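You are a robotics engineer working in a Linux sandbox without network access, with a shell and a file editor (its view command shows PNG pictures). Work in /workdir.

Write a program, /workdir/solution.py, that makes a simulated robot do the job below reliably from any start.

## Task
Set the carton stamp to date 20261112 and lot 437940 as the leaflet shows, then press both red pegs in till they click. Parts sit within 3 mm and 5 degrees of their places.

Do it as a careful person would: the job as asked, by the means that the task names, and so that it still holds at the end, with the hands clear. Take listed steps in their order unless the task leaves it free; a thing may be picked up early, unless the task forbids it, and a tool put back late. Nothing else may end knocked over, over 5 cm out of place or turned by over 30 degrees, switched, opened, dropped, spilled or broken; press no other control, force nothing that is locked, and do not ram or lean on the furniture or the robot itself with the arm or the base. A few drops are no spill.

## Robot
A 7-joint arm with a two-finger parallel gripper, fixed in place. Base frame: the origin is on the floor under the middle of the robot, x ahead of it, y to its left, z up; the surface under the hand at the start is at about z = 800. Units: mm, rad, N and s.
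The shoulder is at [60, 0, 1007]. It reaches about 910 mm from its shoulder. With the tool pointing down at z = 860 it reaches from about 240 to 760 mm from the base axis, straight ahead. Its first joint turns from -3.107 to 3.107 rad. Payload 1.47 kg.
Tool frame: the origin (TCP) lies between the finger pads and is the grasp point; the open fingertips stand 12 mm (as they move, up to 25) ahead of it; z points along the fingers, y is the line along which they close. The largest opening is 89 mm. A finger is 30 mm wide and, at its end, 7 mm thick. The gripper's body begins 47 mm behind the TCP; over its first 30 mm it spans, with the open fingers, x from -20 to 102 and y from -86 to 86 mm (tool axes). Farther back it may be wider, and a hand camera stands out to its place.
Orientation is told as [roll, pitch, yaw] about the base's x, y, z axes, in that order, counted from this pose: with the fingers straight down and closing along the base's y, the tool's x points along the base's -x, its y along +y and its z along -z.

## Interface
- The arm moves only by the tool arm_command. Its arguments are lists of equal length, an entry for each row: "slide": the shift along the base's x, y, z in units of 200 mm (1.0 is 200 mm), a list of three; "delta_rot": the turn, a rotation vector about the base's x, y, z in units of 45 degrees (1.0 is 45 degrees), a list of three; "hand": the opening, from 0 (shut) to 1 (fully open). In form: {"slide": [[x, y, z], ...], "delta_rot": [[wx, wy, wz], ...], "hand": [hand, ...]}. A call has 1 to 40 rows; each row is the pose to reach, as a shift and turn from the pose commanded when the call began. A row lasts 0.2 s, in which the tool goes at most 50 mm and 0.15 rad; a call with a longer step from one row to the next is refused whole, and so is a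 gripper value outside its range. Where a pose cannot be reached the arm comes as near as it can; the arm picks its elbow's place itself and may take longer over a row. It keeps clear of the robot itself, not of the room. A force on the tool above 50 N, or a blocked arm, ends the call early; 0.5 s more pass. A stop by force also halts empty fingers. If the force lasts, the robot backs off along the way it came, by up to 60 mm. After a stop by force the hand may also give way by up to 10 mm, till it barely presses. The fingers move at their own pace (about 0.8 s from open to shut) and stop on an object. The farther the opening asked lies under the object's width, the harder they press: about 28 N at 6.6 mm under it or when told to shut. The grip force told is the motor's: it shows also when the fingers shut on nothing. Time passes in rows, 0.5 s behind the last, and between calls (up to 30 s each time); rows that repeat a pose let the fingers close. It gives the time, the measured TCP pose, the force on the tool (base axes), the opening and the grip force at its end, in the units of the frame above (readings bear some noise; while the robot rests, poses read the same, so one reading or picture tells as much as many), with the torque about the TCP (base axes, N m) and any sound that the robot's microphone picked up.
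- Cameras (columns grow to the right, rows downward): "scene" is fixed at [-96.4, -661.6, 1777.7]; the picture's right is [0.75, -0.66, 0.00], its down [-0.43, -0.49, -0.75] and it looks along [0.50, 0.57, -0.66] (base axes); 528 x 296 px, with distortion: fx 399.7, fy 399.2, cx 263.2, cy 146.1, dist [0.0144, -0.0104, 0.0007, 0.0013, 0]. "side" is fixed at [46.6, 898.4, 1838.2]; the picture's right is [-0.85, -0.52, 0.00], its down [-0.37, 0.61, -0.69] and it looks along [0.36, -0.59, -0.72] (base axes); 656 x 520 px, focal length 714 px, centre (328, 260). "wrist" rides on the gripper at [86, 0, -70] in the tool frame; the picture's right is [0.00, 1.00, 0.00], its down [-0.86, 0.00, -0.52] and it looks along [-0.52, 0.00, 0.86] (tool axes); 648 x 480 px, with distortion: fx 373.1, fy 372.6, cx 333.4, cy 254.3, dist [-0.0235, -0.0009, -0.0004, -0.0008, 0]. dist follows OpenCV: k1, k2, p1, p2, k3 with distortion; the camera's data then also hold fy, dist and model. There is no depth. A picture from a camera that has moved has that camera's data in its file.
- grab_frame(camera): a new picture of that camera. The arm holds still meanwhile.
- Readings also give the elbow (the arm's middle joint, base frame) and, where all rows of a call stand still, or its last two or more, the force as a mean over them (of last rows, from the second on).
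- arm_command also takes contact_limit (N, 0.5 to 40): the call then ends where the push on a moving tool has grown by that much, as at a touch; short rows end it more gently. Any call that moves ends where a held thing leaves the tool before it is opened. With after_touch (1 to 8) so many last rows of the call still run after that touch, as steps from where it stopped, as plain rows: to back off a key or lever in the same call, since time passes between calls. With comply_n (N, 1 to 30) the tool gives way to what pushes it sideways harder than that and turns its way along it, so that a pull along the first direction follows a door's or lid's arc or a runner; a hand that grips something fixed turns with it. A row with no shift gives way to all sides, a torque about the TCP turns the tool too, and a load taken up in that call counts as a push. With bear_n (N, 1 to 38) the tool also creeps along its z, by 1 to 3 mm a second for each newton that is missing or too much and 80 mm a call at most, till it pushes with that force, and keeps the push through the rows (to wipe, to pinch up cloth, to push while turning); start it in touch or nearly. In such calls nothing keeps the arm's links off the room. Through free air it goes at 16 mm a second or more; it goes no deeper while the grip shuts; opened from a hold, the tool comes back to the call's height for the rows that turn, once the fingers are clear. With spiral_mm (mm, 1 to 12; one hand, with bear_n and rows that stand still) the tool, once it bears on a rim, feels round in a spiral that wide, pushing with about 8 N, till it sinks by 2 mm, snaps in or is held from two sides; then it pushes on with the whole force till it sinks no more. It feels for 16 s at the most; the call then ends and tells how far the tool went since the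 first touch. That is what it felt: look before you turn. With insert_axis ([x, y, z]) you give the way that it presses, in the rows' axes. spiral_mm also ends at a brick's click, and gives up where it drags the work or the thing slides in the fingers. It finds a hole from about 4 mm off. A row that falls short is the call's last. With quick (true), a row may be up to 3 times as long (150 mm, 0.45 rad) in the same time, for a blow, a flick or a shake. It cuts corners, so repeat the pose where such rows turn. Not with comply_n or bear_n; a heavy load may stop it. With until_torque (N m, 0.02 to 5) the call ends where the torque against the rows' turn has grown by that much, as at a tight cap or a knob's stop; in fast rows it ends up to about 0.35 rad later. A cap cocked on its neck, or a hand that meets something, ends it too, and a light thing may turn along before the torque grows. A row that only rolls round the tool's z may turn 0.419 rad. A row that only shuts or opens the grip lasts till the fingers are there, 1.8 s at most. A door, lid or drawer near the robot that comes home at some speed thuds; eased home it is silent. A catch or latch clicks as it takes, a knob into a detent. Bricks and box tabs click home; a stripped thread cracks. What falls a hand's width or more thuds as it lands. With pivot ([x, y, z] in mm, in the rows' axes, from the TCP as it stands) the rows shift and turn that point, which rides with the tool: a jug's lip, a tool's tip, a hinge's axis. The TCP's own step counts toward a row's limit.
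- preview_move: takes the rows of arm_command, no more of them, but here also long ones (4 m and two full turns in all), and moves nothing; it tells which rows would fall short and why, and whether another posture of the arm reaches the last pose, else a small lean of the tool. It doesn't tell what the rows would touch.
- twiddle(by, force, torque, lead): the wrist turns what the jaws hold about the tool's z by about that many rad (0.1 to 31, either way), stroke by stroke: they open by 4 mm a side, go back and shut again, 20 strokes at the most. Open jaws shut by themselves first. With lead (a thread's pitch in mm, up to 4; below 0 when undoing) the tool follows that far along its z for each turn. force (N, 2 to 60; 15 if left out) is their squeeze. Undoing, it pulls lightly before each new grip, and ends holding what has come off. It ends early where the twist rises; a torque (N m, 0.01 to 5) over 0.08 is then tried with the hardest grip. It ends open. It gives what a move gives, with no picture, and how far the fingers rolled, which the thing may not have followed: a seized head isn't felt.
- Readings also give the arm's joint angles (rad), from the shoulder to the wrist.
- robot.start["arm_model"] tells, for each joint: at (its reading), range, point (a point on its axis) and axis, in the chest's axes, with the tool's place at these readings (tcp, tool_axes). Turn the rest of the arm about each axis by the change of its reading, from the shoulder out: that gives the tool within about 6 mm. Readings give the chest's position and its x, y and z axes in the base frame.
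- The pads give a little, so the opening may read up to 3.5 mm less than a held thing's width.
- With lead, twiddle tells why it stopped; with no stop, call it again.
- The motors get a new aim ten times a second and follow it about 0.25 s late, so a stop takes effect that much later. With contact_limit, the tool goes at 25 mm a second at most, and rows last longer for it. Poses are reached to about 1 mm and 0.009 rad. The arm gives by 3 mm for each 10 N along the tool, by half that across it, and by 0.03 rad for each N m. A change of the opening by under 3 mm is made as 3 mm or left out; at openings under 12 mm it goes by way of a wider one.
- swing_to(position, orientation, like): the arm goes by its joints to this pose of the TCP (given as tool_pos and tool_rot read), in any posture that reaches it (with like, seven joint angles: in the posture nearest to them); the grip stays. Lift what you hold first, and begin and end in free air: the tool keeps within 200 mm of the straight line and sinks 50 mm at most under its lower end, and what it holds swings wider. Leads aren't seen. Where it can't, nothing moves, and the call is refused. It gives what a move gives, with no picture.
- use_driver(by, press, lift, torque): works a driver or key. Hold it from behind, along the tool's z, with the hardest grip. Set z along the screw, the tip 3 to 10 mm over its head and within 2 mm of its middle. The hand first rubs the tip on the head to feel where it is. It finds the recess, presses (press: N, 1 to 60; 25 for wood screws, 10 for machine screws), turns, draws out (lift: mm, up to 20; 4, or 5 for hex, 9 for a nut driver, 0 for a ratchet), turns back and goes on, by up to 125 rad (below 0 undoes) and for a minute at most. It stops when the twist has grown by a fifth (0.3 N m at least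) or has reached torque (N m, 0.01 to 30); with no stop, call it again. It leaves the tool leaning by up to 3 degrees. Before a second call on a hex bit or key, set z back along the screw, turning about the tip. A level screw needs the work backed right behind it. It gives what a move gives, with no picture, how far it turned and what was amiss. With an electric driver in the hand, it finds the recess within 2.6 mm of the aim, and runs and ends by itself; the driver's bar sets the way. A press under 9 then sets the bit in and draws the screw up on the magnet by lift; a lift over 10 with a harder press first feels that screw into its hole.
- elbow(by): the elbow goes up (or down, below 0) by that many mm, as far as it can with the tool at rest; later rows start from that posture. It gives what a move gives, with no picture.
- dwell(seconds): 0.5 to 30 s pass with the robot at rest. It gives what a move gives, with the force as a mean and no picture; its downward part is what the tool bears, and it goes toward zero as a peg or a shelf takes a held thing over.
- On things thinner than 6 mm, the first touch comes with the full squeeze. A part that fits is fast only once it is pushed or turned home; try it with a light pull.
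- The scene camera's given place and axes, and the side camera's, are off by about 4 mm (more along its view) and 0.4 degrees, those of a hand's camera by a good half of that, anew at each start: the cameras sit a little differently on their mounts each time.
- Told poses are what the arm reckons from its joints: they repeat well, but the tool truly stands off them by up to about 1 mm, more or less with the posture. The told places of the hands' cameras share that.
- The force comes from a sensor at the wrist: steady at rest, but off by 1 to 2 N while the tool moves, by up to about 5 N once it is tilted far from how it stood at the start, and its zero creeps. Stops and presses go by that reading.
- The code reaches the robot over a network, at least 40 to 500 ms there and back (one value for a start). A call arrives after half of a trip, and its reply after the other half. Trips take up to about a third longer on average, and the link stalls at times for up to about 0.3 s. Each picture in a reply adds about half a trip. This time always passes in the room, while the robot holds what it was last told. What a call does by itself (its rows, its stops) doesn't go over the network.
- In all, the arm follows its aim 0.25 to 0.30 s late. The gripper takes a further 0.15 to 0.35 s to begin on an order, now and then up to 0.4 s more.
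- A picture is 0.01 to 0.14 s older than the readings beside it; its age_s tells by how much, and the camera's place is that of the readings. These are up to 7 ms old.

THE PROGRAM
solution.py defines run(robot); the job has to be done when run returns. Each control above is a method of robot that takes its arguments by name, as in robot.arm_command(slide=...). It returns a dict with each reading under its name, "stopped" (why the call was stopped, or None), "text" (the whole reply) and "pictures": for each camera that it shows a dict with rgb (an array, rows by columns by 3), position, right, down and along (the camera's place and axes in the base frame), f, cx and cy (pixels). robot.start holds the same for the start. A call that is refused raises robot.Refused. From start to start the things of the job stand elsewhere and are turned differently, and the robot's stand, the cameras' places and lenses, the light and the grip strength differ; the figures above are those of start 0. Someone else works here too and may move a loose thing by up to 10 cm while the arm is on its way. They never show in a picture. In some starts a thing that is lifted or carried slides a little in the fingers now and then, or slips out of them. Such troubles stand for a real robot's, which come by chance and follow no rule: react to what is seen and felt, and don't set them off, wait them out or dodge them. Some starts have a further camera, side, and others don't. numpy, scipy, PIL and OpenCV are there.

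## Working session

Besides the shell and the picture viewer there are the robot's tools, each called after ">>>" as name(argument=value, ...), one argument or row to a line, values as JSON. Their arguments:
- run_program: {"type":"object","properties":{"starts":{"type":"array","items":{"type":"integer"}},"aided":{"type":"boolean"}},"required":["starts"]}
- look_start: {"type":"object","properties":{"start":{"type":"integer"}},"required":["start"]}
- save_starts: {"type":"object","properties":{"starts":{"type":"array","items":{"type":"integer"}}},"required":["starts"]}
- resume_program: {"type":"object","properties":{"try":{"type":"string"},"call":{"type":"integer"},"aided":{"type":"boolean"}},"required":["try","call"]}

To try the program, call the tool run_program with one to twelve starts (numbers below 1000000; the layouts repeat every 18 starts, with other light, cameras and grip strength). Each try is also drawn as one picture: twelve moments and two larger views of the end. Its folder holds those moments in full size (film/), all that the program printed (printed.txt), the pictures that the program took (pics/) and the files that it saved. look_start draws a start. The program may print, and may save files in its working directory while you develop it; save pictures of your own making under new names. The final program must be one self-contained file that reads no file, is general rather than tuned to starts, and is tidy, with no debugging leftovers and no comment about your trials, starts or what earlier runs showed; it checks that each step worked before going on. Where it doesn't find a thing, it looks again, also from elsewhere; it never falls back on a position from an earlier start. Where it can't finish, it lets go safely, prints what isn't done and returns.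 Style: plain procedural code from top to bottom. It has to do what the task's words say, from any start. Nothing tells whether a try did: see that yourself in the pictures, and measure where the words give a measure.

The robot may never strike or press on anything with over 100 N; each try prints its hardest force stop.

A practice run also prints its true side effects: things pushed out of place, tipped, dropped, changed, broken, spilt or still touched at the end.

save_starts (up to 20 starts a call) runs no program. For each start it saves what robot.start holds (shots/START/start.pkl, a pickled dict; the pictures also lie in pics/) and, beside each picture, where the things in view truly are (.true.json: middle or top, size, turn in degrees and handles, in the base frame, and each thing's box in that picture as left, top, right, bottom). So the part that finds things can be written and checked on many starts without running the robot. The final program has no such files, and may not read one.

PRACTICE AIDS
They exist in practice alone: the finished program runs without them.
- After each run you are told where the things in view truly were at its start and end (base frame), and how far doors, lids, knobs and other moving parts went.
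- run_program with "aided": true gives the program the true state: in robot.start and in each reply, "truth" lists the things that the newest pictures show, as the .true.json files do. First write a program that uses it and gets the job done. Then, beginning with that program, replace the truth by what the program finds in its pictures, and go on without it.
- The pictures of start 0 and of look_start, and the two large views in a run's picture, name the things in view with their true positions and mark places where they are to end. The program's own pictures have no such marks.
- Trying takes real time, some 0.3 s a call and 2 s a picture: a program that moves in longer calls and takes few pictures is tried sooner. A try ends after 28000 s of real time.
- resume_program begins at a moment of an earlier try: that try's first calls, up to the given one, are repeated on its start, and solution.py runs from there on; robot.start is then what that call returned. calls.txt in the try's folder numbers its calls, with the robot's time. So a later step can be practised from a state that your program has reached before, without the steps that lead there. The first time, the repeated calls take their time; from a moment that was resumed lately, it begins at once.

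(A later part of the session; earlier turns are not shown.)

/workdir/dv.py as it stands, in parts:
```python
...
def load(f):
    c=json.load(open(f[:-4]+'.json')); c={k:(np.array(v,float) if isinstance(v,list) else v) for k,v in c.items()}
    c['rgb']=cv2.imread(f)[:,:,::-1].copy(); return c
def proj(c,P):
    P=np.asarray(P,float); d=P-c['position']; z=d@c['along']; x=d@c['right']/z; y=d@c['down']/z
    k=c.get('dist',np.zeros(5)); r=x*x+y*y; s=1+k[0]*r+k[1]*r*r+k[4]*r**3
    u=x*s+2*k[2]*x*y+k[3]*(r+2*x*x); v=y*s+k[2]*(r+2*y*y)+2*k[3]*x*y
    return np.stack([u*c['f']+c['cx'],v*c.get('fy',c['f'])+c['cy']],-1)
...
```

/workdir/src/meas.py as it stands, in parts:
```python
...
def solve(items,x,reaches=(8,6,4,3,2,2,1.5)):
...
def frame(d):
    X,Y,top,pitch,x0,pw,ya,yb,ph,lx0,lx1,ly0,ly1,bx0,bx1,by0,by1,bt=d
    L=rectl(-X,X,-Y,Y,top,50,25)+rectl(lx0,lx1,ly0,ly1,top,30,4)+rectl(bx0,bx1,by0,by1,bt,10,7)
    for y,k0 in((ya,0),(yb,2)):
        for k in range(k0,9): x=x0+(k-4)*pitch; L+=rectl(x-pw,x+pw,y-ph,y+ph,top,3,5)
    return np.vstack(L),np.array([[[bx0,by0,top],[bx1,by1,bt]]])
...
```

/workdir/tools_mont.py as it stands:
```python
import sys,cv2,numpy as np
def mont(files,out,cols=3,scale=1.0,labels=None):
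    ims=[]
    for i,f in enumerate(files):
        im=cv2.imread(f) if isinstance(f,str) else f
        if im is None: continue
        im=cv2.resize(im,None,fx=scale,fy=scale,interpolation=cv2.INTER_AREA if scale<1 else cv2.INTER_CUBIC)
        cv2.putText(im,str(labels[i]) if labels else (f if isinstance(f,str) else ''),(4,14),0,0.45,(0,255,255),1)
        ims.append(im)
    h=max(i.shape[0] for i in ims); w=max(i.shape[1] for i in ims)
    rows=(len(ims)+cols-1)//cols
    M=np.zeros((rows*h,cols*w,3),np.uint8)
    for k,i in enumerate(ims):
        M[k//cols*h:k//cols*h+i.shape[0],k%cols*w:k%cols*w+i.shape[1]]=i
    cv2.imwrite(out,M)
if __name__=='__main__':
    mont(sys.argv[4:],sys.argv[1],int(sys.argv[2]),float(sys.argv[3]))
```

```bash
cd /workdir
cat > src/p1.py <<'E'
"""Sets the carton stamp to its date and lot and locks both rows with the red pegs.

Poses are 4 x 4 matrices in the base frame; lengths are in mm and angles in rad.
The frame's x runs along its rows and its y away from its label. A part's origin
is the foot of its shank, its z points to its head and its y to the top of its digit.
"""
from itertools import product
from types import SimpleNamespace as Record

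import cv2
import numpy as np
from scipy.spatial.transform import Rotation

DATE = '20261112'
LOT = '437940'

TABLE = 800.0
CARTON_TOP = TABLE + 110
PITCH = 24.0
DATE_ROW, LOT_ROW = 30.5, -25.5
SEAT = 5.0
RIM = 18.0
SPARES = '58'
DOWN = np.diag([-1.0, 1.0, -1.0, 1.0])

# Shapes as boxes, each given by its lowest and its highest corner.
SHANK = [(-8.6, -12.55, 1.5), (8.6, 12.55, 13)]
LOT_BLOCK = [(-106, -39.5, 17.4), (-62, -11.5, 34)]
SHAPES = {
    'block': np.array([SHANK, [(-9.8, -14, 13), (9.8, 14, 28.8)]]),
    'peg': np.array([SHANK, [(-10, -14, 13), (10, 14, 20.7)], [(-6.5, -6.5, 20.7), (6.5, 6.5, 40)]]),
    'frame': np.array([[(-122, -59, 0), (122, 59, 17.4)], LOT_BLOCK]),
    'leaflet': np.array([[(-210, 0, z), (210, 20 + z / 2, z + 19)] for z in range(0, 300, 19)]),
}
LEAFLET_LEAN = np.radians(30)

# Outlines of the raised digits in tenths of a millimetre; a second or third outline is a hole.
UNDERLINE = '-70,-122 70,-122 70,-102 -70,-102'
DIGITS = {
    '0': ['-9,118 -30,108 -42,96 -52,79 -62,44 -62,10 -58,-17 -44,-48 -17,-69 7,-72 34,-59 51,-34 '
          '59,-5 60,43 53,73 39,97 12,117', '-1,81 15,70 24,35 21,-12 4,-34 -16,-27 -26,8 -26,35 -16,71'],
    '1': ['17,117 -17,117 -17,-74 17,-74'],
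    '2': ['-43,109 -59,96 -59,53 -43,69 -28,80 -9,82 8,69 11,50 1,18 -64,-74 59,-74 59,-40 0,-40 '
          '34,11 46,58 39,86 22,107 7,114 -23,116'],
    '3': ['-17,119 -51,108 -51,76 -26,83 -2,81 10,67 8,53 -3,44 -25,40 -24,9 -1,6 12,-8 13,-23 -5,-40 '
          '-29,-38 -54,-26 -54,-61 -23,-73 9,-71 38,-50 49,-15 34,26 45,54 41,89 25,108'],
    '4': ['29,125 -67,10 -67,-15 9,-15 10,-74 46,-74 47,-16 65,-16 65,22 47,23 46,123'],
    '5': ['-44,119 -45,17 -19,18 1,13 14,2 17,-17 8,-31 -8,-40 -32,-38 -57,-25 -58,-60 -25,-73 11,-70 '
          '41,-48 52,-6 41,26 9,48 -11,52 -11,85 44,86 43,118'],
    '6': ['14,117 -12,99 -38,68 -52,43 -62,-6 -49,-49 -31,-65 -7,-72 32,-62 47,-47 55,-25 50,11 34,30 '
          '13,39 -12,41 2,65 33,92', '-21,3 -7,7 12,3 21,-11 17,-32 2,-40 -14,-37 -27,-10'],
    '7': ['66,115 -60,115 -60,83 12,82 -49,-60 -20,-74'],
    '8': ['-4,118 -36,106 -53,84 -58,60 -42,23 -62,-18 -47,-55 -19,-71 1,-74 37,-63 59,-31 59,-4 40,25 '
          '59,57 54,84 38,106', '-12,5 11,5 25,-15 14,-38 -5,-41 -22,-30 -26,-13',
          '-10,82 10,82 23,65 16,47 -3,41 -21,54'],
    '9': ['3,114 -35,103 -48,91 -58,50 -52,32 -36,12 9,-1 -1,-20 -36,-51 -14,-75 8,-59 38,-24 55,12 '
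          '60,43 56,69 44,92 33,104', '-21,72 -5,81 13,76 22,66 23,44 5,35 -12,38 -24,52'],
}

# Colours as ranges of log(R/G) and log(G/B), counted from the cream of the type blocks.
COLOURS = {
    'block': (-0.07, 0.09, -0.05, 0.13),
    'peg': (0.55, 4.0, -0.5, 0.5),
    'brass': (0.0, 0.4, 0.42, 1.2),
    'blue': (-3.0, -0.25, -3.0, -0.3),
    'wood': (0.25, 0.55, 0.1, 0.42),
    'card': (0.1, 0.28, 0.1, 0.35),
    'paper': (-0.07, 0.3, -0.09, 1.2),
}
BRASS = np.array([0.165, 0.575])

# The height map's corner, cell size and (columns, rows).
MAP_CORNER = np.array([-300.0, -1000.0])
MAP_CELL = 1.5
MAP_SIZE = (1060, 1330)

world = Record()


# ---------------------------------------------------------------- geometry

def pose(shift=(0, 0, 0), turn=(0, 0, 0)):
    """One pose, or a stack of them, from shifts and rotation vectors."""
    shift, turn = np.broadcast_arrays(np.asarray(shift, float), np.asarray(turn, float))
    result = np.zeros(shift.shape[:-1] + (4, 4))
    result[..., :3, :3] = Rotation.from_rotvec(turn.copy()).as_matrix()
    result[..., :3, 3] = shift
    result[..., 3, 3] = 1
    return result


def place(poses, points):
    return np.asarray(points, float) @ np.swapaxes(poses[..., :3, :3], -1, -2) + poses[..., None, :3, 3]


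def raised(poses, height):
    return pose((0, 0, height)) @ poses


def turn_between(start, end):
    return Rotation.from_matrix(end[..., :3, :3] @ np.swapaxes(start[..., :3, :3], -1, -2)).as_rotvec()


def length(vectors):
    return np.linalg.norm(vectors, axis=-1)


def corners(box):
    return np.array(list(product(*np.transpose(box))), float)


def middle(thing):
    return place(thing.pose, [(0, 0, 15)])[0]


def pocket_pose(pocket):
    return world.frame.pose @ pose(((pocket[1] - 4) * PITCH, pocket[0], SEAT))


def fingertip(opening):
    return np.interp(opening, [28, 36, 44, 60, 89], [25.1, 24.5, 23.6, 21, 12.4])


def new_thing(kind, where, digit=None, known=True):
    return Record(kind=kind, pose=where, digit=digit, known=known, boxes=SHAPES[kind],
                  pocket=None, sightings=[], failures=0)


def things():
    return [thing for thing in (world.frame, world.leaflet) if thing] + world.parts


def forget(part):
    world.parts = [other for other in world.parts if other is not part]


def outlines(digit):
    return [np.array([point.split(',') for point in text.split()], float) / 10
            for text in [UNDERLINE] + DIGITS[digit]]


def along_loop(points, spacing):
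    """Points spread along a closed polygon, each with the direction of its side."""
    points = np.asarray(points, float)
    samples = []
    for start, end in zip(points, np.roll(points, -1, 0)):
        count = max(1, int(length(end - start) / spacing))
        for share in (np.arange(count) + 1) / (count + 1):
            samples.append(np.r_[start + share * (end - start), (end - start) / length(end - start)])
    return samples


def along_rectangle(x0, x1, y0, y1, z, spacing):
    return along_loop([(x0, y0, z), (x1, y0, z), (x1, y1, z), (x0, y1, z)], spacing)


def model_edges(kind, digit):
    """Points on the edges of a thing that show in pictures, with their directions."""
    if (kind, digit) in world.edges:
        return world.edges[kind, digit]
    edges = []
    if kind == 'frame':
        edges += along_rectangle(-122, 122, -59, 59, 17.4, 5) + along_rectangle(-122, 122, -59, 59, 0.3, 8)
        edges += along_rectangle(-75.3, 75.3, -56.3, -43, 17.8, 5) + along_rectangle(-106, -62, -39.5, -11.5, 34, 5)
        for y, first in ((DATE_ROW, 0), (LOT_ROW, 2)):
            for x in (np.arange(first, 9) - 4) * PITCH:
                edges += along_rectangle(x - 9, x + 9, y - 13, y + 13, 17.4, 6)
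    elif kind == 'leaflet':
        edges += along_loop([(-210, 0, 0), (210, 0, 0), (210, 0, 303), (-210, 0, 303)], 10)
    else:
        for (x0, y0, z0), (x1, y1, z1) in SHAPES[kind][:2]:
            edges += along_rectangle(x0, x1, y0, y1, z0, 3.2)
            edges += [np.r_[x, y, z, 0, 0, 1] for x in (x0, x1) for y in (y0, y1) for z in np.arange(z0 + 2, z1 - 1, 3)]
        edges += along_rectangle(x0, x1, y0, y1, z1, 3.2)
    if kind == 'peg':
        edges += along_loop([(8 * np.cos(a), 8 * np.sin(a), 39.7) for a in np.arange(0, 6.2, np.pi / 10)], 3)
    if digit:
        for outline in outlines(digit):
            edges += along_loop(np.c_[outline, np.full(len(outline), 29.6)], 2.5)
    world.edges[kind, digit] = np.array(edges)
    return world.edges[kind, digit]


# ---------------------------------------------------------------- pictures

def make_view(picture, fingers=None):
    """An undistorted picture with its camera. Only the wrist's pictures have fingers."""
    lens = np.array([[picture['f'], 0, picture['cx']], [0, picture.get('fy', picture['f']), picture['cy']], [0, 0, 1]])
    rgb = np.ascontiguousarray(picture['rgb'])
    maps = cv2.initUndistortRectifyMap(lens, np.array(picture.get('dist', [0] * 5), float), None, lens,
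                                       rgb.shape[1::-1], cv2.CV_32FC1)
    rgb = cv2.GaussianBlur(cv2.remap(rgb, *maps, cv2.INTER_CUBIC, borderMode=cv2.BORDER_REPLICATE), (0, 0), 0.6)
    axes = Rotation.from_matrix(np.c_[picture['right'], picture['down'], picture['along']])
    return Record(rgb=rgb, lens=lens, pose=pose(picture['position'], axes.as_rotvec()), fingers=fingers)


def finger_shape(tool, opening):
    tip, inner = fingertip(opening), opening / 2
    boxes = np.array([[(-15, inner, tip - 14), (15, inner + 7.5, tip)],
                      [(-15, inner, -25), (15, inner + 14, tip - 11)],
                      [(-18, inner, -32), (18, inner + 27, -12)],
                      [(-18, inner, -55), (18, inner + 45, -28)]])
    return Record(pose=tool, boxes=np.vstack([boxes, np.sort(boxes * (1, -1, 1), axis=1)]))


def camera(view):
    return view.pose @ world.camera_error if view.fingers else view.pose


def projection(view):
    return view.lens @ np.linalg.inv(camera(view))[:3]


def project(view, points):
    matrix = projection(view)
    seen = points @ matrix[:, :3].T + matrix[:, 3]
    return np.where(seen[..., 2:] > 10, seen[..., :2] / np.maximum(seen[..., 2:], 10), -1e4)


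def in_picture(view, pixels, margin):
    return ((pixels > margin) & (pixels < np.array(view.rgb.shape[1::-1]) - 1 - margin)).all(-1)


def pixel_on_level(view, pixel, level):
    eye = camera(view)
    ray = eye[:3, :3] @ np.linalg.solve(view.lens, np.r_[pixel, 1])
    return eye[:3, 3] + ray * (level - eye[2, 3]) / min(ray[2], -0.05)


def flatten(view, image, plane, cell, size):
    """Resamples an image of the view onto a grid in the x-y plane of a pose."""
    warp = projection(view) @ plane[:, [0, 1, 3]] @ np.diag([cell, cell, 1])
    return cv2.warpPerspective(image, warp, size, flags=cv2.INTER_LINEAR | cv2.WARP_INVERSE_MAP)


def silhouette(view, shapes, grow):
    mask = np.zeros(view.rgb.shape[:2], np.uint8)
    for shape in shapes:
        for box in shape.boxes:
            points = corners(box + [[-grow], [grow]])
            points = (points[:, None, None] * 2 + points[:, None] + points).reshape(-1, 3) / 4
            pixels = project(view, place(shape.pose, points))
            pixels = pixels[pixels[:, 0] != -1e4]
            if len(pixels) > 2:
                cv2.fillConvexPoly(mask, cv2.convexHull(pixels.round().astype(np.int32)), 1)
    return mask


def hidden(view, points):
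    """Which points lie behind a known thing or a finger."""
    result = np.zeros(len(points), bool)
    for shape in [thing for thing in things() if thing.known] + [view.fingers]:
        local = place(np.linalg.inv(shape.pose), np.vstack([points, camera(view)[:3, 3]]))
        start, ray = local[:-1], local[-1] - local[:-1] + 1e-9
        near = (shape.boxes[:, None, 0] + 0.2 - start) / ray
        far = (shape.boxes[:, None, 1] - 0.2 - start) / ray
        result |= (np.minimum(near, far).max(2).clip(0) < np.maximum(near, far).min(2).clip(None, 1)).any(0)
    return result


def chroma(rgb):
    logs = np.log(rgb.astype(np.float32) + 2)
    return logs[..., :2] - logs[..., 1:]


def colour_mask(view, colour):
    ratios = chroma(cv2.GaussianBlur(view.rgb, (0, 0), 0.7)) - world.cream.astype(np.float32)
    red_low, red_high, yellow_low, yellow_high = COLOURS[colour]
    mask = cv2.inRange(ratios, (red_low, yellow_low), (red_high, yellow_high)) > 0
    mask &= (view.rgb.max(2) > 28) & (view.rgb[..., 2] < 251)
    return cv2.morphologyEx(mask.astype(np.uint8), cv2.MORPH_OPEN, np.ones((3, 3), np.uint8))


def disc(radius):
    return cv2.getStructuringElement(cv2.MORPH_ELLIPSE, (2 * int(radius) + 1,) * 2)


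def blobs(mask, least):
    count, _, stats, centres = cv2.connectedComponentsWithStats(mask)
    return [(centres[i], stats[i, 4]) for i in range(1, count) if stats[i, 4] >= least]


# ---------------------------------------------------------------- fitting shapes to pictures

def climb(poses, probes, views, steps, keep):
    """Moves many guessed poses about till their probe points show the right colours.

    A probe is (points, colour, weight). Returns the best poses and their scores.
    """
    evidence = []
    for view in views:
        clear = 1.0 - silhouette(view, [view.fingers] if view.fingers else [], 1.5)
        for points, colour, weight in probes:
            mask = cv2.morphologyEx(colour_mask(view, colour), cv2.MORPH_CLOSE, disc(3))
            evidence.append((view, points, cv2.GaussianBlur(weight * (2.0 * mask - 1) * clear, (0, 0), 1.5)))

    def score(guesses):
        total = 0
        for view, points, image in evidence:
            pixels = project(view, place(guesses, points)).astype(np.float32)
            total = total + cv2.remap(image, pixels, None, cv2.INTER_LINEAR).mean(1)
        return total

    scores = score(poses)
    for turn in range(60):
        best = np.argsort(-scores)[:max(keep, int(300 * 0.95 ** turn))]
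        poses, scores = poses[best], scores[best]
        jumps = world.random.normal(size=(len(poses), 6)) * steps * 0.96 ** turn
        tried = pose(poses[:, :3, 3] + jumps[:, :3], jumps[:, 3:]) @ pose(-poses[:, :3, 3]) @ poses
        tried_scores = score(tried)
        better = tried_scores > scores
        poses[better], scores[better] = tried[better], tried_scores[better]
    best = np.argsort(-scores)
    return poses[best], scores[best]


def find_edges(view, thing, reach):
    """For each visible edge point: its normal in the picture, the edge found along it, its strength."""
    edges = model_edges(thing.kind, thing.digit)
    points = place(thing.pose, edges[:, :3])
    pixels = project(view, points)
    along = project(view, place(thing.pose, edges[:, :3] + edges[:, 3:])) - pixels
    visible = in_picture(view, pixels, 3 + reach) & (length(along) > 0.2) & ~hidden(view, points)
    if not visible.any():
        return np.zeros((0, 3)), np.zeros((0, 2)), np.zeros(0), np.zeros(0)
    pixels, along = pixels[visible], along[visible] / length(along[visible])[:, None]
    normal = along[:, ::-1] * (-1, 1)
    offsets = np.arange(-reach - 1, reach + 1.01, 0.5)
    profile = 0.0
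    for side in (-1.2, 0, 1.2):
        grid = pixels[:, None] + offsets[:, None] * normal[:, None] + side * along[:, None]
        profile = profile + cv2.remap(view.rgb, grid.astype(np.float32), None, cv2.INTER_LINEAR) / 3
    slope = length(profile[:, 2:] - profile[:, :-2])
    offsets = offsets[2:-2]
    peaks = (slope[:, 1:-1] >= slope[:, 2:]) & (slope[:, 1:-1] > slope[:, :-2])
    best = (peaks * np.sqrt(slope[:, 1:-1]) * np.exp(-(offsets / reach) ** 2)).argmax(1)
    rows = np.arange(len(best))
    before, at, after = slope[rows, best], slope[rows, best + 1], slope[rows, best + 2]
    found = offsets[best] + 0.25 * np.clip((before - after) / (before - 2 * at + after - 1e-6), -1, 1)
    strength = peaks[rows, best] * np.clip((at - 3) / 10, 0, 1)
    return edges[visible, :3], normal, (normal * pixels).sum(1) + found, strength


def refine(thing, views, spread, reaches, axes=np.eye(4), calibrate=False):
    """Fits a thing's edges to the views and returns the share of them that is found there.

    spread tells how far the pose may be off along and about the given axes. With
    calibrate, the wrist camera's seat on its mount is fitted too.
    """
    pivot = pose(middle(thing)) @ pose(-axes[:3, 3]) @ axes
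    relative = np.linalg.inv(pivot) @ thing.pose
    error = world.camera_error
    spread = np.r_[spread, np.array([3, 3, 3, 0.01, 0.01, 0.01]) * calibrate]
    free = np.diag(spread)[spread > 0]
    state = np.zeros(len(free))

    def misses(state):
        change = state @ free
        thing.pose = pivot @ pose(change[:3], change[3:6]) @ relative
        world.camera_error = error @ pose(change[6:9], change[9:])
        return np.concatenate([(project(view, place(thing.pose, points)) * normal).sum(1) - target
                               for view, (points, normal, target, _) in zip(views, found)])

    for reach in reaches:
        found = [find_edges(view, thing, reach) for view in views]
        strength = np.concatenate([edges[3] for edges in found])
        now = misses(state)
        slopes = np.stack([(misses(state + 0.01 * step) - now) / 0.01 for step in np.eye(len(state))], 1)
        change = np.zeros(len(state))
        for _ in range(5):
            weight = 0.5 * strength / (1 + ((now + slopes @ change) / (0.2 + reach / 4)) ** 2)
            change = -np.linalg.solve(slopes.T * weight @ slopes + np.eye(len(state)), slopes.T * weight @ now + state)
        state = state + change
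        now = misses(state)
    return (strength * (abs(now) < 0.9)).sum() / max(len(now), 20)


# ---------------------------------------------------------------- reading digits

def digit_templates():
    """Each digit's face at every 10 degrees, as normalised rows over a 35 mm square."""
    grid = np.stack(np.meshgrid(np.arange(35) - 17.0, np.arange(35) - 17.0), -1)
    faces, masks = [], []
    for digit in DIGITS:
        face = np.ones((500, 500), np.float32)
        for index, outline in enumerate(outlines(digit)):
            cv2.fillPoly(face, [np.round(outline * 10 + 250).astype(np.int32)], float(index > 1))
        face = cv2.GaussianBlur(face, (0, 0), 8)
        for angle in np.radians(np.arange(0, 360, 10)):
            local = grid @ pose(turn=(0, 0, angle))[:2, :2]
            mask = (abs(local) < (9, 13.5)).all(-1).ravel()
            values = cv2.remap(face, (local * 10 + 250).astype(np.float32), None, cv2.INTER_LINEAR).ravel()
            values = (values - values[mask].mean()) * mask
            faces.append(values / length(values))
            masks.append(mask)
    return np.array(faces, np.float32), np.array(masks[:36], np.float32)


def match_digits(windows):
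    """Correlation of 35 mm windows with every digit at every angle."""
    faces, masks = world.templates
    windows = windows.reshape(len(windows), -1).astype(np.float32)
    count = masks.sum(1)
    spread = np.sqrt(np.maximum(windows ** 2 @ masks.T - (windows @ masks.T) ** 2 / count, 25 * count))
    return (windows @ faces.T).reshape(-1, 10, 36) / spread[:, None]


def standing_blocks(view):
    """Digits that face up in a view, as (digit, yaw, middle of the face, score)."""
    corner = pixel_on_level(view, view.lens[:2, 2], TABLE + 29.5) - (450, 450, 0)
    masked = silhouette(view, [view.fingers] + [world.leaflet] * bool(world.leaflet), 1)
    cream = flatten(view, 255 * colour_mask(view, 'block') * (1 - masked), pose(corner), 1, (900, 900))
    grey = flatten(view, view.rgb[..., 1], pose(corner), 1, (900, 900))
    ink = (grey < 0.6 * cv2.dilate(grey, np.ones((7, 7), np.uint8))).astype(np.float32)
    cream = cv2.morphologyEx(cream, cv2.MORPH_CLOSE, np.ones((7, 7), np.uint8))
    likely = (cv2.blur(cream, (17, 17)) > 200) & (cv2.blur(ink, (13, 13)) > 0.17)
    rows, columns = np.nonzero(likely[17:-17, 17:-17])
    if not len(rows):
        return []
    windows = np.lib.stride_tricks.sliding_window_view(grey, (35, 35))
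    scores = np.vstack([match_digits(windows[rows[i:i + 2000], columns[i:i + 2000]]).reshape(-1, 360)
                        for i in range(0, len(rows), 2000)])
    best, result = scores.max(1), []
    while best.max() > 0.72:
        i = best.argmax()
        digit, angle = divmod(scores[i].argmax(), 36)
        result.append((str(digit), np.radians(10 * angle), corner + (columns[i] + 17, rows[i] + 17, 0), best[i]))
        best[np.hypot(rows - rows[i], columns - columns[i]) < 16] = 0
    return result


def face_reading(part, views):
    """The digit on a part's head in the views that face it: (digit, turned by half a turn, score)."""
    scores = []
    face = part.pose @ pose((0, 0, 29.5))
    for view in views:
        sight = camera(view)[:3, 3] - face[:3, 3]
        points = place(face, list(product((-6, 0, 6), (-10, 0, 10), [0])))
        clear = in_picture(view, project(view, points), 3) & ~hidden(view, points)
        if sight @ face[:3, 2] > 0.35 * length(sight) and clear.all():
            grey = flatten(view, view.rgb[..., 1], face @ pose((-19, -19, 0)), 1, (39, 39))
            windows = np.lib.stride_tricks.sliding_window_view(grey, (35, 35)).reshape(-1, 35, 35)
            scores.append(match_digits(windows)[:, :, ::18].max(0))
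    if not scores:
        return None, False, 0.0
    scores = np.mean(scores, 0)
    digit, turned = divmod(scores.argmax(), 2)
    return str(digit), bool(turned), scores.max()


# ---------------------------------------------------------------- finding things

def find_frame(views):
    """The frame's rough pose, from its blue LOT block and its brass; None where it doesn't show."""
    lot = np.mean(LOT_BLOCK, 0)
    guesses = [pose(pixel_on_level(view, centre, TABLE + lot[2]), (0, 0, yaw)) @ pose(-lot)
               for view in views
               for centre, _ in blobs(cv2.morphologyEx(colour_mask(view, 'blue'), cv2.MORPH_CLOSE, disc(3)), 12)
               for yaw in np.arange(0, 6.2, np.pi / 18)]
    guesses = [guess for guess in guesses if length(guess[:2, 3]) < 1100]
    if not guesses:
        return None
    brass = [(x, y, RIM) for x in np.linspace(-116, 116, 13) for y in (2, 53)]
    brass += [(x, y, RIM) for x in (-116, 116) for y in (-53, -35, -15, 15, 35)]
    around = np.array(along_rectangle(-134, 134, -71, 71, 9, 20))[:, :3]
    blue = list(product((-102, -84, -66), (-36, -15), [34]))
    probes = [(brass, 'brass', 1.0), (around, 'brass', -1.0), (blue, 'blue', 0.5)]
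    poses, scores = climb(np.array(guesses), probes, views, (5, 5, 0, 0, 0, 0.06), 20)
    print('find_frame', poses[0][:2, 3].round(), scores[0].round(2), len(views))  #D
    return poses[0] if scores[0] > 0.9 else None


def balance_colours(views):
    points = place(world.frame.pose, [(x, y, RIM) for x in range(-100, 101, 10) for y in (0, 5, 52)])
    samples = []
    for view in views:
        pixels = project(view, points)
        columns, rows = pixels[in_picture(view, pixels, 2) & ~hidden(view, points)].round().astype(int).T
        samples += list(chroma(view.rgb[rows, columns]))
    world.cream = np.median(samples, 0) - BRASS


def find_leaflet(views):
    guesses = [pose(world.shoulder * (1, 1, 0), (0, 0, bearing)) @ pose((reach, 0, TABLE), (0, 0, yaw - np.pi / 2))
               @ pose(turn=(-LEAFLET_LEAN, 0, 0))
               for bearing in np.arange(-1.4, 1.4, 0.07) for reach in range(560, 1050, 40)
               for yaw in np.arange(-0.8, 0.9, 0.2)]
    inside = [(x, 0, 8) for x in range(-200, 201, 25)] + list(product((-200, 200), [0], range(30, 200, 25)))
    around = [(x, -12, -7) for x in range(-200, 201, 25)] + list(product((-222, 222), [0], range(5, 175, 25)))
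    poses, scores = climb(np.array(guesses), [(inside, 'paper', 1.0), (around, 'paper', -1.0)],
                          views, (14, 14, 0, 0, 0, 0.06), 20)
    print('find_leaflet', poses[0][:2, 3].round(), scores[0].round(2))  #D
    if scores[0] > 0.8:
        world.leaflet = new_thing('leaflet', poses[0])
        quality = refine(world.leaflet, views, (8, 8, 0, 0, 0, 0.04), (9, 6, 4, 3))
        print(world.leaflet.pose[:2, 3].round(), quality)  #D


def colour_map(views, colour, level):
    """Map cells where the views agree that a wide surface of this colour lies at this level."""
    votes, seen = 0.0, 0.0
    plane = pose(np.r_[MAP_CORNER, level])
    for view in views:
        clear = 1 - silhouette(view, [view.fingers] + things(), 2)
        votes = votes + flatten(view, colour_mask(view, colour) * clear, plane, MAP_CELL, MAP_SIZE)
        seen = seen + flatten(view, clear, plane, MAP_CELL, MAP_SIZE)
    mask = cv2.morphologyEx((votes > 0.6 * seen).astype(np.uint8), cv2.MORPH_OPEN, disc(3))
    mask = cv2.morphologyEx(mask, cv2.MORPH_CLOSE, disc(14))
    return cv2.morphologyEx(mask, cv2.MORPH_OPEN, np.ones((25, 25), np.uint8))


def map_furniture(views):
    """Heights of the table with its wooden boards and its cartons."""
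    world.furniture = np.full(MAP_SIZE[::-1], TABLE, np.float32)
    world.furniture[colour_map(views, 'wood', TABLE + 6) > 0] = TABLE + 7
    world.furniture[cv2.dilate(colour_map(views, 'card', CARTON_TOP), disc(8)) > 0] = CARTON_TOP + 10


def coloured_share(part, view, mask):
    """How much of a part shows its colour where it should be; None where the view can't tell."""
    points = place(part.pose, list(product((-6, 0, 6), (-9, 0, 9), (8, 17))))
    pixels = project(view, points)
    others = [view.fingers] + [thing for thing in things() if thing is not part and thing.kind != 'frame']
    if not in_picture(view, pixels, 12).all():
        return None
    columns, rows = pixels.round().astype(int).T
    clear = silhouette(view, others, 1)[rows, columns] == 0
    return mask[rows, columns][clear].mean() if clear.mean() > 0.6 else None


def crossing(sightings):
    """The point nearest to the lines of sight (view, point), and the widest miss."""
    across, aims = [np.diag([0, 0, 0.002])], [sightings[-1][1]]
    for view, point in sightings:
        ray = point - camera(view)[:3, 3]
        across.append(np.eye(3) - np.outer(ray, ray) / (ray @ ray))
        aims.append(point)
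    centre = np.linalg.solve(sum(across), sum(a @ b for a, b in zip(across, aims)))
    return centre, max(length(a @ (centre - b)) for a, b in zip(across, aims))


def note_standing_blocks(view):
    for digit, yaw, face, score in standing_blocks(view):
        sighting = (view, face)
        near = [part for part in world.parts if part.kind == 'block'
                and crossing([sighting, (view, face)])[1] < 99
                and length(pixel_on_level(view, project(view, place(part.pose, [(0, 0, 29.5 if part.known else 15)]))[0],
                                          face[2]) - face) < (14 if part.known else 24)]
        if any(part.pocket or part is world.held for part in near):
            continue
        block = new_thing('block', pose(face, (0, 0, yaw)) @ pose((0, 0, -29.5)), digit)
        block.sightings = [sighting]
        for part in near:
            if part.digit == digit and length(turn_between(part.pose, block.pose)) < 0.5:
                if crossing(part.sightings[-3:] + [sighting])[1] < 2.5:
                    block.sightings = part.sightings[-3:] + [sighting]
                    block.pose = pose(crossing(block.sightings)[0], (0, 0, yaw)) @ pose((0, 0, -29.5))
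        before = world.parts
        world.parts = [part for part in before if all(part is not other for other in near)] + [block]
        spread = (2, 2, 2, 0.05, 0.05, 0.15) if len(block.sightings) > 1 else (2, 2, 0, 0, 0, 0.15)
        block.quality = refine(block, [seen for seen, _ in block.sightings], spread, (3, 2.5, 2, 1.5))
        block.score = score  #D
        if block.quality < 0.3:
            world.parts = before


def note_other_parts(view, masks):
    """Adds what has a part's colour but is no known part; it has yet to be examined."""
    explained = silhouette(view, [view.fingers] + [thing for thing in things() if thing.kind != 'frame'], 3)
    label = Record(pose=world.frame.pose, boxes=np.array([[(-76, -57, 17), (76, -42, 18)], LOT_BLOCK]))
    explained |= silhouette(view, [label], 2)
    for kind, mask in masks.items():
        for centre, area in blobs(cv2.morphologyEx(mask * (1 - explained), cv2.MORPH_OPEN, disc(4)), 100):
            point = pixel_on_level(view, centre, TABLE + 14)
            area *= ((point - camera(view)[:3, 3]) @ camera(view)[:3, 2] / view.lens[0, 0]) ** 2
            fresh = all(part.known or length(middle(part) - point) > 28 for part in world.parts)
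            if fresh and 300 < area < 3500 and in_picture(view, centre, 20) and 250 < length(point[:2]) < 1000:
                part = new_thing(kind, pose(point - (0, 0, 14)), known=False)
                part.boxes = np.array([[(-20, -20, 0), (20, 20, 30)]])
                world.parts.append(part)


def notice(views):
    """Brings the list of loose parts up to date with new pictures."""
    masks = [{kind: cv2.morphologyEx(colour_mask(view, kind), cv2.MORPH_CLOSE, disc(3)) for kind in ('block', 'peg')}
             for view in views]
    for view in views:
        note_standing_blocks(view)
    for view, mask in zip(views, masks):
        note_other_parts(view, mask)
    for part in list(world.parts):
        if not part.pocket and part is not world.held:
            shares = [coloured_share(part, view, mask[part.kind]) for view, mask in zip(views, masks)]
            shares = [share for share in shares if share is not None]
            if shares and shares[-1] < (0.45 if part.known else 0.15):
                print('gone', part.kind, part.digit, middle(part).round(), np.round(shares, 2))  #D
                forget(part)
E
cat > src/off.py <<'E'
import sys,os; sys.path.insert(0,'/workdir')
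os.environ['OMP_NUM_THREADS']='1'; os.environ['OPENBLAS_NUM_THREADS']='1'
import glob,pickle,json,time
from dv import load,save
for f in ('p1','p2','p3'):
    if os.path.exists(f'/workdir/src/{f}.py'): exec(compile(open(f'/workdir/src/{f}.py').read(),f,'exec'))
def reset():
    world.__dict__.update(frame=None,leaflet=None,parts=[],held=None,edges={},camera_error=np.eye(4),cream=np.array([0,0.07]),random=np.random.default_rng(0),shoulder=np.array([60,0,1007.]))
    world.templates=digit_templates()
def load007(r):
    d=f'runs/007_start{r}'; L=pickle.load(open(d+'/log.pkl','rb')); fs=sorted(glob.glob(d+'/pics/*wrist.png'))[1:]
    V=[]
    for l,f in zip(L['log'],fs):
        v=make_view(load(f),finger_shape(l['tool'],l['w'])); v.tag=l['tag']; v.f=f; V.append(v)
    return V,L['truth']
def yawof(T): return np.degrees(np.arctan2(T[1,0],T[0,0]))
def tiltof(T): return np.degrees(np.arccos(np.clip(T[2,2],-1,1)))
def overlay(v,ths,s=1,crop=None,half=60):
    im=cv2.resize(v.rgb,None,fx=s,fy=s,interpolation=cv2.INTER_CUBIC)
    for t in ths:
        if t.known:
            P=place(t.pose,model_edges(t.kind,t.digit)[:,:3]); uv=project(v,P[~hidden(v,P)])
            for u in uv: cv2.circle(im,tuple(np.round((u+.5)*s-.5).astype(int).tolist()),1 if s>2 else 0,(0,255,0),-1)
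        else:
            u=project(v,middle(t)); cv2.circle(im,tuple(np.round(u*s).astype(int).tolist()),20*s,(255,0,255),1)
    if crop is not None:
        h=half*s; c=(project(v,np.array(crop,float))*s).astype(int).clip(h,np.array(im.shape[1::-1])-h); im=im[c[1]-h:c[1]+h,c[0]-h:c[0]+h]
    return np.ascontiguousarray(im[:,:,::-1])
E
cat > src/t1.py <<'E'
exec(open('/workdir/src/off.py').read())
for s in sorted(int(d) for d in os.listdir('shots')):
    reset(); st=pickle.load(open(f'shots/{s}/start.pkl','rb')); t=json.load(open(f'shots/{s}/pics/000_scene.true.json'))['things'][0]
    t0=time.time(); F=find_frame([make_view(st['pictures']['scene'])])
    print(s,None if F is None else ((F[:2,3]-t['centre'][:2]).round(),round(yawof(F)-t['yaw'])),round(time.time()-t0,2))
E
python3 src/t1.py | paste - -
```

```text
find_frame [623.  39.] 1.33 1	0 (array([-4., -1.]), -1) 0.07
find_frame [676.   7.] 1.47 1	1 (array([ 3., -3.]), -5) 0.06
find_frame [526. -66.] 1.48 1	2 (array([ 0., -7.]), -5) 0.07
find_frame [635. 120.] 1.24 1	3 (array([-2.,  4.]), -2) 0.06
find_frame [366.  48.] 1.88 1	4 (array([-4.,  5.]), -1) 0.07
find_frame [606. -95.] 1.45 1	5 (array([-3., -7.]), -1) 0.06
find_frame [626. 245.] 1.21 1	6 (array([ 3., -6.]), -2) 0.07
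find_frame [579.  11.] 1.24 1	7 (array([-2.,  0.]), -1) 0.07
find_frame [622. 106.] 1.66 1	8 (array([-6., -8.]), -1) 0.06
find_frame [567. 311.] 1.61 1	9 (array([ 2., -5.]), -2) 0.06
find_frame [686.  63.] 1.14 1	10 (array([3., 4.]), 0) 0.07
find_frame [599.  76.] 1.66 1	11 (array([-14.,  10.]), -1) 0.07
find_frame [780.  21.] 0.88 1	12 None 0.07
find_frame [551. 335.] 1.6 1	13 (array([-5.,  5.]), -1) 0.06
find_frame [587.   1.] 1.58 1	14 (array([-5.,  3.]), 1) 0.06
find_frame [563.  19.] 1.24 1	15 (array([-16.,  -1.]), -1) 0.06
find_frame [629. -61.] 1.44 1	16 (array([ 2., -1.]), -2) 0.06
find_frame [385. 355.] 1.09 1	17 (array([  5., -10.]), 1) 0.07
find_frame [622.  35.] 1.16 1	18 (array([-5., -5.]), 0) 0.08
find_frame [680.  14.] 1.67 1	19 (array([7., 4.]), -3) 0.06
find_frame [763.   5.] 1.19 1	30 (array([ -0., -16.]), -2) 0.06
find_frame [567. 335.] 1.33 1	31 (array([11.,  5.]), 0) 0.08
find_frame [617.  38.] 1.5 1	36 (array([-10.,  -2.]), -2) 0.06
find_frame [625.  45.] 1.49 1	54 (array([-2.,  5.]), -2) 0.06
find_frame [619.  40.] 1.32 1	72 (array([-8., -0.]), -1) 0.06
find_frame [615.  47.] 1.44 1	90 (array([-12.,   7.]), -3) 0.06
find_frame [635.  30.] 1.12 1	108 (array([  8., -10.]), -1) 0.07
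find_frame [626.  56.] 1.35 1	126 (array([-1., 16.]), 1) 0.07
```

```bash
cd /workdir && sed -i 's/scores\[0\] > 0.9 else None/scores[0] > 0.7 else None/' src/p1.py && cat > src/t2.py <<'E'
exec(open('/workdir/src/off.py').read())
from tools_mont import mont
def process(r):
    reset(); V,truth=load007(r); sv=[v for v in V if v.tag=='survey']; fv=[v for v in V if v.tag=='frame']
    t0=time.time(); F=find_frame(sv); world.frame=new_thing('frame',F); balance_colours(sv)
    q=refine(world.frame,sv+fv,(5,5,0,0,0,0.03),(9,7,5,4,3,2,1.5),calibrate=True)
    print('frame',world.frame.pose[:2,3].round(1),round(yawof(world.frame.pose),1),truth[0]['centre'],truth[0]['yaw'],round(q,2),world.camera_error[:3,3].round(1),np.degrees(turn_between(np.eye(4),world.camera_error)).round(2),world.cream.round(3),round(time.time()-t0,1))
    find_leaflet(sv); t1=time.time(); notice(sv); t2=time.time(); map_furniture(sv); print('times',round(t1-t0,1),round(t2-t1,1),round(time.time()-t2,1))
    return V,truth
names='zero one two three four five six seven eight nine'.split()
if __name__=='__main__':
  ims=[]
  for r in map(int,sys.argv[1:]):
    V,truth=process(r); o=[]
    for p in world.parts:
        c=middle(p); t=min(truth,key=lambda t:length(c-t['centre'])); d=c-t['centre']
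        if p.known:
            if length(d)<15: o.append(f"{p.digit}{'' if names[int(p.digit)] in t['name'] else ' WRONG'} d{d.round(0).astype(int).tolist()} y{(yawof(p.pose)-t['yaw']+180)%360-180:.0f} t{tiltof(p.pose):.0f}/{t['tilt']} q{p.quality:.2f} s{p.score:.2f} n{len(p.sightings)}")
            else: o.append(f"[{p.digit} z{c[2]:.0f} q{p.quality:.2f}]")
        else: o.append(f"?{p.kind}{c[:2].round()} {length(d):.0f}")
    print(r,len(world.parts),' | '.join(o)); print('missed',[(t['name'],t['centre']) for t in truth[1:] if min(length(middle(p)-t['centre']) for p in world.parts)>15])
    H=world.furniture; im=cv2.cvtColor(np.clip(60+(H-800)*12,0,255).astype(np.uint8),cv2.COLOR_GRAY2BGR)
    for t in things():
        for b in t.boxes: cv2.fillConvexPoly(im,cv2.convexHull(((place(t.pose,corners(b))[:,:2]-MAP_CORNER)/MAP_CELL).astype(np.int32)),(0,200,0) if t.known else (255,0,255))
    ims.append(np.ascontiguousarray(im[250:1330,300:1000][::-1]))
  mont(ims,'view/a.png',5,0.5,labels=sys.argv[1:])
E
python3 src/t2.py 36 45 49 50 53
```

```text
find_frame [626.  38.] 7.85 9
frame [626.8  39.6] -89.9 [627.0, 40.0, 817.0] -90.0 0.81 [-1.4 -1.5  0.8] [0.05 0.12 0.11] [-0.011  0.056] 1.3
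find_leaflet [825. 138.] 3.64
[821. 140.] 0.608845671288407
times 2.4 2.3 0.8
36 21 4 d[0, -1, -1] y-0 t1/0 q0.86 s0.96 n2 | 6 d[0, 0, -1] y-0 t1/0 q0.95 s0.93 n2 | 2 d[0, -1, -1] y1 t1/0 q0.83 s0.94 n2 | 3 d[0, 0, -1] y-0 t1/0 q0.83 s0.94 n2 | 0 d[0, 0, 0] y-1 t2/0 q0.88 s0.94 n2 | 0 d[0, 0, 0] y0 t2/0 q0.86 s0.92 n3 | 2 d[-1, 0, 1] y-1 t1/0 q0.86 s0.91 n2 | 1 d[0, 0, -1] y0 t0/0 q0.89 s0.74 n3 | 1 d[0, 0, 0] y0 t2/0 q0.88 s0.98 n3 | 2 d[-1, 0, 1] y0 t1/0 q0.88 s0.95 n2 | 1 d[0, -1, 0] y1 t2/0 q0.87 s0.94 n3 | [5 z821 q0.92] | 4 d[-1, -1, -1] y0 t1/0 q0.83 s0.93 n4 | [5 z821 q0.93] | [8 z821 q0.90] | [8 z821 q0.95] | 7 d[0, -1, 0] y-0 t1/0 q0.83 s0.95 n3 | 9 d[0, 0, 0] y-1 t1/0 q0.87 s0.94 n2 | ?peg[763.  39.] 53 | ?peg[468. 312.] 7 | ?block[182. 260.] 263
missed []
find_frame [564. 314.] 7.17 9
frame [562.8 316. ] -42.7 [565.0, 316.0, 817.0] -43.0 0.84 [-2.3  0.1 -0.5] [ 0.17  0.28 -0.17] [0.086 0.154] 1.2
find_leaflet [684. 497.] 3.99
[680. 493.] 0.4375
times 2.1 1.9 0.7
45 20 9 d[-2, 1, 0] y0 t0/0 q0.93 s0.94 n1 | 7 d[-2, 0, 0] y-0 t1/0 q0.93 s0.97 n2 | 2 d[-2, 0, 1] y0 t1/0 q0.87 s0.94 n2 | 0 d[-2, -1, 1] y1 t1/0 q0.90 s0.95 n2 | 1 d[-2, -2, 0] y1 t2/0 q0.85 s0.97 n2 | 0 d[-3, -1, 0] y-0 t1/0 q0.85 s0.93 n3 | 2 d[-2, 0, 0] y1 t1/0 q0.84 s0.92 n3 | 1 d[-2, -1, 0] y-0 t0/0 q0.86 s0.96 n4 | 1 d[-2, 1, -1] y1 t1/0 q0.92 s0.94 n2 | 2 d[-2, -1, 0] y-1 t1/0 q0.77 s0.93 n3 | 4 d[-2, 1, 0] y1 t2/0 q0.81 s0.90 n3 | [8 z820 q0.94] | [8 z821 q0.87] | [5 z820 q0.93] | [5 z820 q0.87] | 4 d[-1, 1, 0] y1 t0/0 q0.95 s0.91 n1 | 6 d[-2, 1, 1] y-0 t1/0 q0.79 s0.96 n2 | ?peg[435. 214.] 5 | ?peg[522. 213.] 52 | ?block[488. 485.] 7
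missed []
find_frame [559. 330.] 7.13 9
frame [556.4 330.3] -45.0 [556.0, 330.0, 817.0] -45.0 0.84 [-2.7  0.8 -2. ] [ 0.1  -0.06  0.  ] [-0.057  0.042] 1.2
find_leaflet [657. 515.] 3.92
[656. 520.] 0.55
times 2.1 2.1 0.8
49 20 1 d[0, 0, 0] y0 t0/0 q0.70 s0.95 n1 | 9 d[0, 0, 1] y0 t0/0 q0.86 s0.98 n2 | 0 d[0, 0, 0] y-2 t0/0 q0.89 s0.96 n1 | 0 d[0, 0, -1] y0 t1/0 q0.88 s0.97 n3 | 2 d[0, 0, 0] y0 t1/0 q0.90 s0.96 n2 | 1 d[0, 0, 0] y0 t0/0 q0.83 s0.92 n3 | 1 d[0, 0, 0] y-0 t1/0 q0.89 s0.95 n2 | 2 d[1, -3, -1] y-0 t7/21 q0.65 s0.90 n3 | 3 d[0, 0, 0] y0 t1/0 q0.81 s0.94 n3 | [5 z821 q0.91] | [5 z821 q0.84] | 2 d[0, 0, 0] y0 t1/0 q0.92 s0.93 n3 | 6 d[0, 0, 0] y-0 t1/0 q0.87 s0.92 n3 | 4 d[0, 0, 0] y-0 t1/0 q0.87 s0.92 n3 | 4 d[-1, 0, 0] y0 t0/0 q0.85 s0.92 n1 | [8 z821 q0.93] | 7 d[-1, 0, -1] y0 t0/0 q0.87 s0.96 n2 | [8 z820 q0.87] | ?peg[609. 429.] 112 | ?peg[547. 552.] 7
missed []
find_frame [589.  -1.] 8.23 9
frame [593.   -1.2] -85.5 [592.0, -2.0, 817.0] -86.0 0.76 [-5.2  0.  -0. ] [ 0.14  0.05 -0.02] [0.044 0.111] 1.3
find_leaflet [830.  49.] 4.05
[832.  44.] 0.2762472101844164
times 2.2 1.9 0.8
50 21 4 d[1, 0, -2] y-0 t0/0 q0.75 s0.94 n2 | 9 d[0, 0, 0] y1 t1/0 q0.95 s0.95 n2 | 2 d[0, 1, 0] y1 t0/0 q1.00 s0.93 n1 | 2 d[0, 0, 0] y-1 t2/0 q0.87 s0.94 n2 | 1 d[1, 1, -1] y-0 t1/0 q0.91 s0.96 n2 | 0 d[0, 0, 1] y-1 t1/0 q0.90 s0.95 n2 | 0 d[0, 1, 0] y-0 t1/0 q0.88 s0.93 n4 | 1 d[1, 1, 0] y1 t1/0 q0.84 s0.90 n3 | 3 d[0, 1, 1] y-1 t1/0 q0.85 s0.95 n3 | 6 d[0, 1, 1] y0 t1/0 q0.91 s0.94 n2 | [8 z821 q0.82] | [5 z821 q0.83] | [5 z821 q0.88] | 4 d[1, 0, -1] y-0 t0/0 q0.79 s0.96 n3 | [8 z821 q0.85] | 7 d[1, 0, 1] y1 t1/0 q0.81 s0.90 n3 | ?peg[ 478. -204.] 7 | ?peg[409. -22.] 78 | ?block[634. 141.] 5 | ?block[575. 139.] 5 | ?block[ 502. -640.] 261
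missed []
find_frame [379. 363.] 6.11 9
frame [379.1 365.4] 30.9 [380.0, 365.0, 817.0] 31.0 0.77 [-0.4 -1.3  1.5] [-0.07  0.36  0.05] [0.006 0.092] 1.1
find_leaflet [487. 667.] 3.44
[486. 672.] 0.5633188165284565
gone block None [306. 401. 815.] [0.   0.   0.33 0.  ]
times 2.0 2.1 0.8
53 21 4 d[0, 1, 0] y-0 t0/0 q0.89 s0.94 n1 | 0 d[0, 0, 0] y1 t0/0 q0.76 s0.93 n1 | 0 d[-2, 1, 0] y-0 t1/0 q0.89 s0.95 n3 | 2 d[-2, 0, 0] y1 t1/0 q0.81 s0.94 n3 | 1 d[-1, 1, 0] y0 t0/0 q0.90 s0.93 n1 | 1 d[-1, 1, 0] y1 t0/0 q0.88 s0.90 n1 | 2 d[-1, 1, 0] y-0 t1/0 q0.86 s0.95 n3 | 1 d[-1, 1, -1] y0 t0/0 q0.81 s0.95 n3 | 2 d[-1, 0, 0] y-0 t1/0 q0.86 s0.93 n2 | [8 z821 q0.80] | [5 z822 q0.83] | 3 d[-1, 1, 1] y0 t1/0 q0.83 s0.91 n2 | [5 z822 q0.88] | 7 d[-1, 1, -1] y1 t1/0 q0.79 s0.96 n3 | 9 d[0, 2, 0] y-1 t1/0 q0.86 s0.96 n3 | 6 d[0, 1, 0] y-0 t1/0 q0.89 s0.94 n2 | 4 d[0, 0, -1] y1 t0/0 q0.84 s0.93 n2 | [8 z821 q0.84] | ?peg[101. 474.] 6 | ?peg[143. 545.] 80 | ?block[593. -61.] 144
missed []
```

View /workdir/view/a.png

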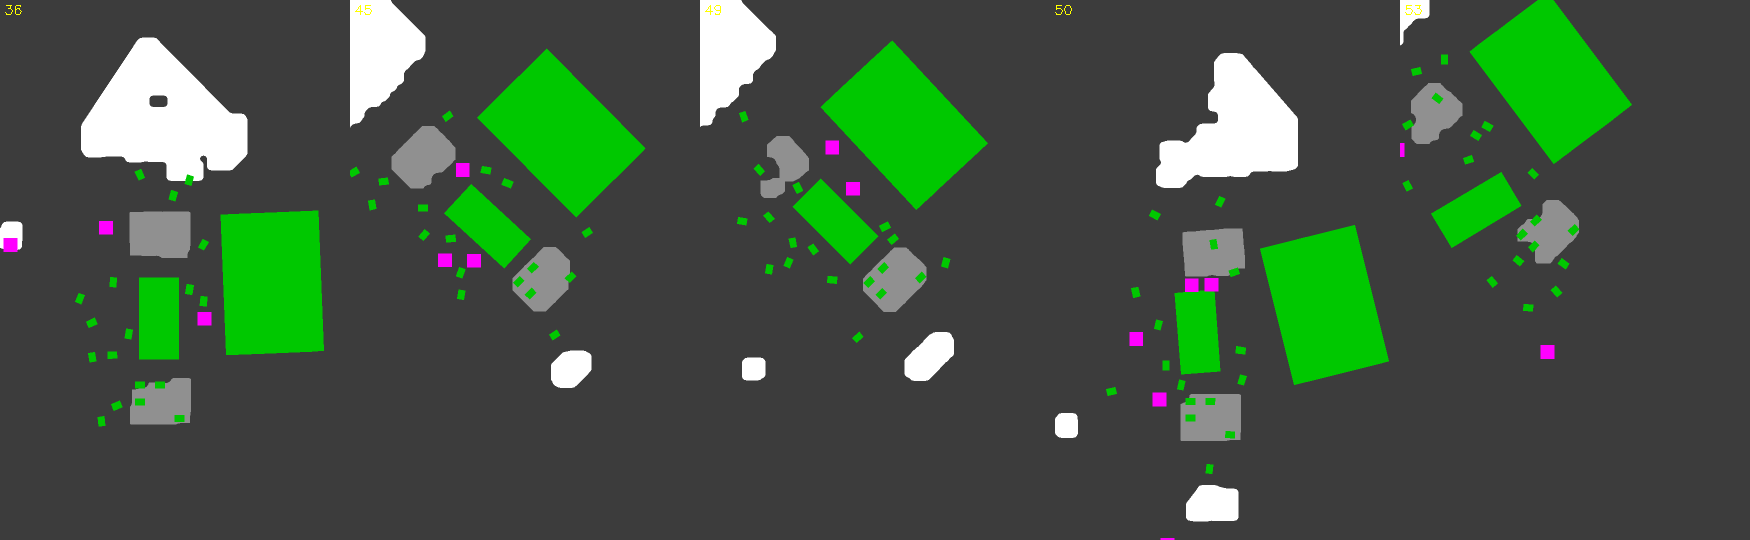

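```bash
cd /workdir && cat > src/t3.py <<'E'
exec(open('/workdir/src/t2.py').read().split("if __name__")[0])
from scipy.optimize import minimize
import builtins; _p=print; print=lambda *a:None
ims=[]
for r,g in ((36,(650,680,0)),(49,(230,830,0.8)),(50,(650,600,0))):
    V,truth=process(r); sv=[v for v in V if v.tag=='survey'][2:6]
    M=[(v,cv2.morphologyEx(colour_mask(v,'card'),cv2.MORPH_CLOSE,disc(8)),1-silhouette(v,[v.fingers],2)) for v in sv]
    def sh(x): return Record(pose=pose((x[0],x[1],800),(0,0,x[2]/200))@pose((0,-140,0)),boxes=np.array([[(-x[3]/2,0,0),(x[3]/2,330,x[4])]]))
    def cost(x): return sum(((silhouette(v,[sh(x)],0)!=m)*c).sum() for v,m,c in M)
    x=np.array([g[0],g[1],g[2]*200,420,110.])
    for k in range(3): x=minimize(cost,x,method='Nelder-Mead',options=dict(initial_simplex=np.vstack([x,x+np.eye(5)*30/(k+1)]),maxfev=300)).x
    _p(r,x.round(),cost(x))
    for v,m,c in M[1:]:
        im=v.rgb[:,:,::-1].copy(); cv2.drawContours(im,cv2.findContours(silhouette(v,[sh(x)],0),0,1)[0],-1,(0,255,0),1); cv2.drawContours(im,cv2.findContours(m,0,1)[0],-1,(255,0,255),1); ims.append(im)
    B=colour_map([v for v in V if v.tag=='survey'],'wood',806)
    _p([np.round(np.array(cv2.minAreaRect(c)[1])*1.5) for c in cv2.findContours(B,0,1)[0]])
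mont(ims,'view/a.png',3,0.7)
E
python3 src/t3.py
```

```text
36 [648. 693.   0. 491. 100.] 47518
[array([138., 182.]), array([138., 182.])]
49 [114. 811. 157. 497.  92.] 42008
[array([182., 141.]), array([186., 141.])]
50 [642. 644.   1. 412. 133.] 20844
[array([183., 142.]), array([140., 180.])]
```

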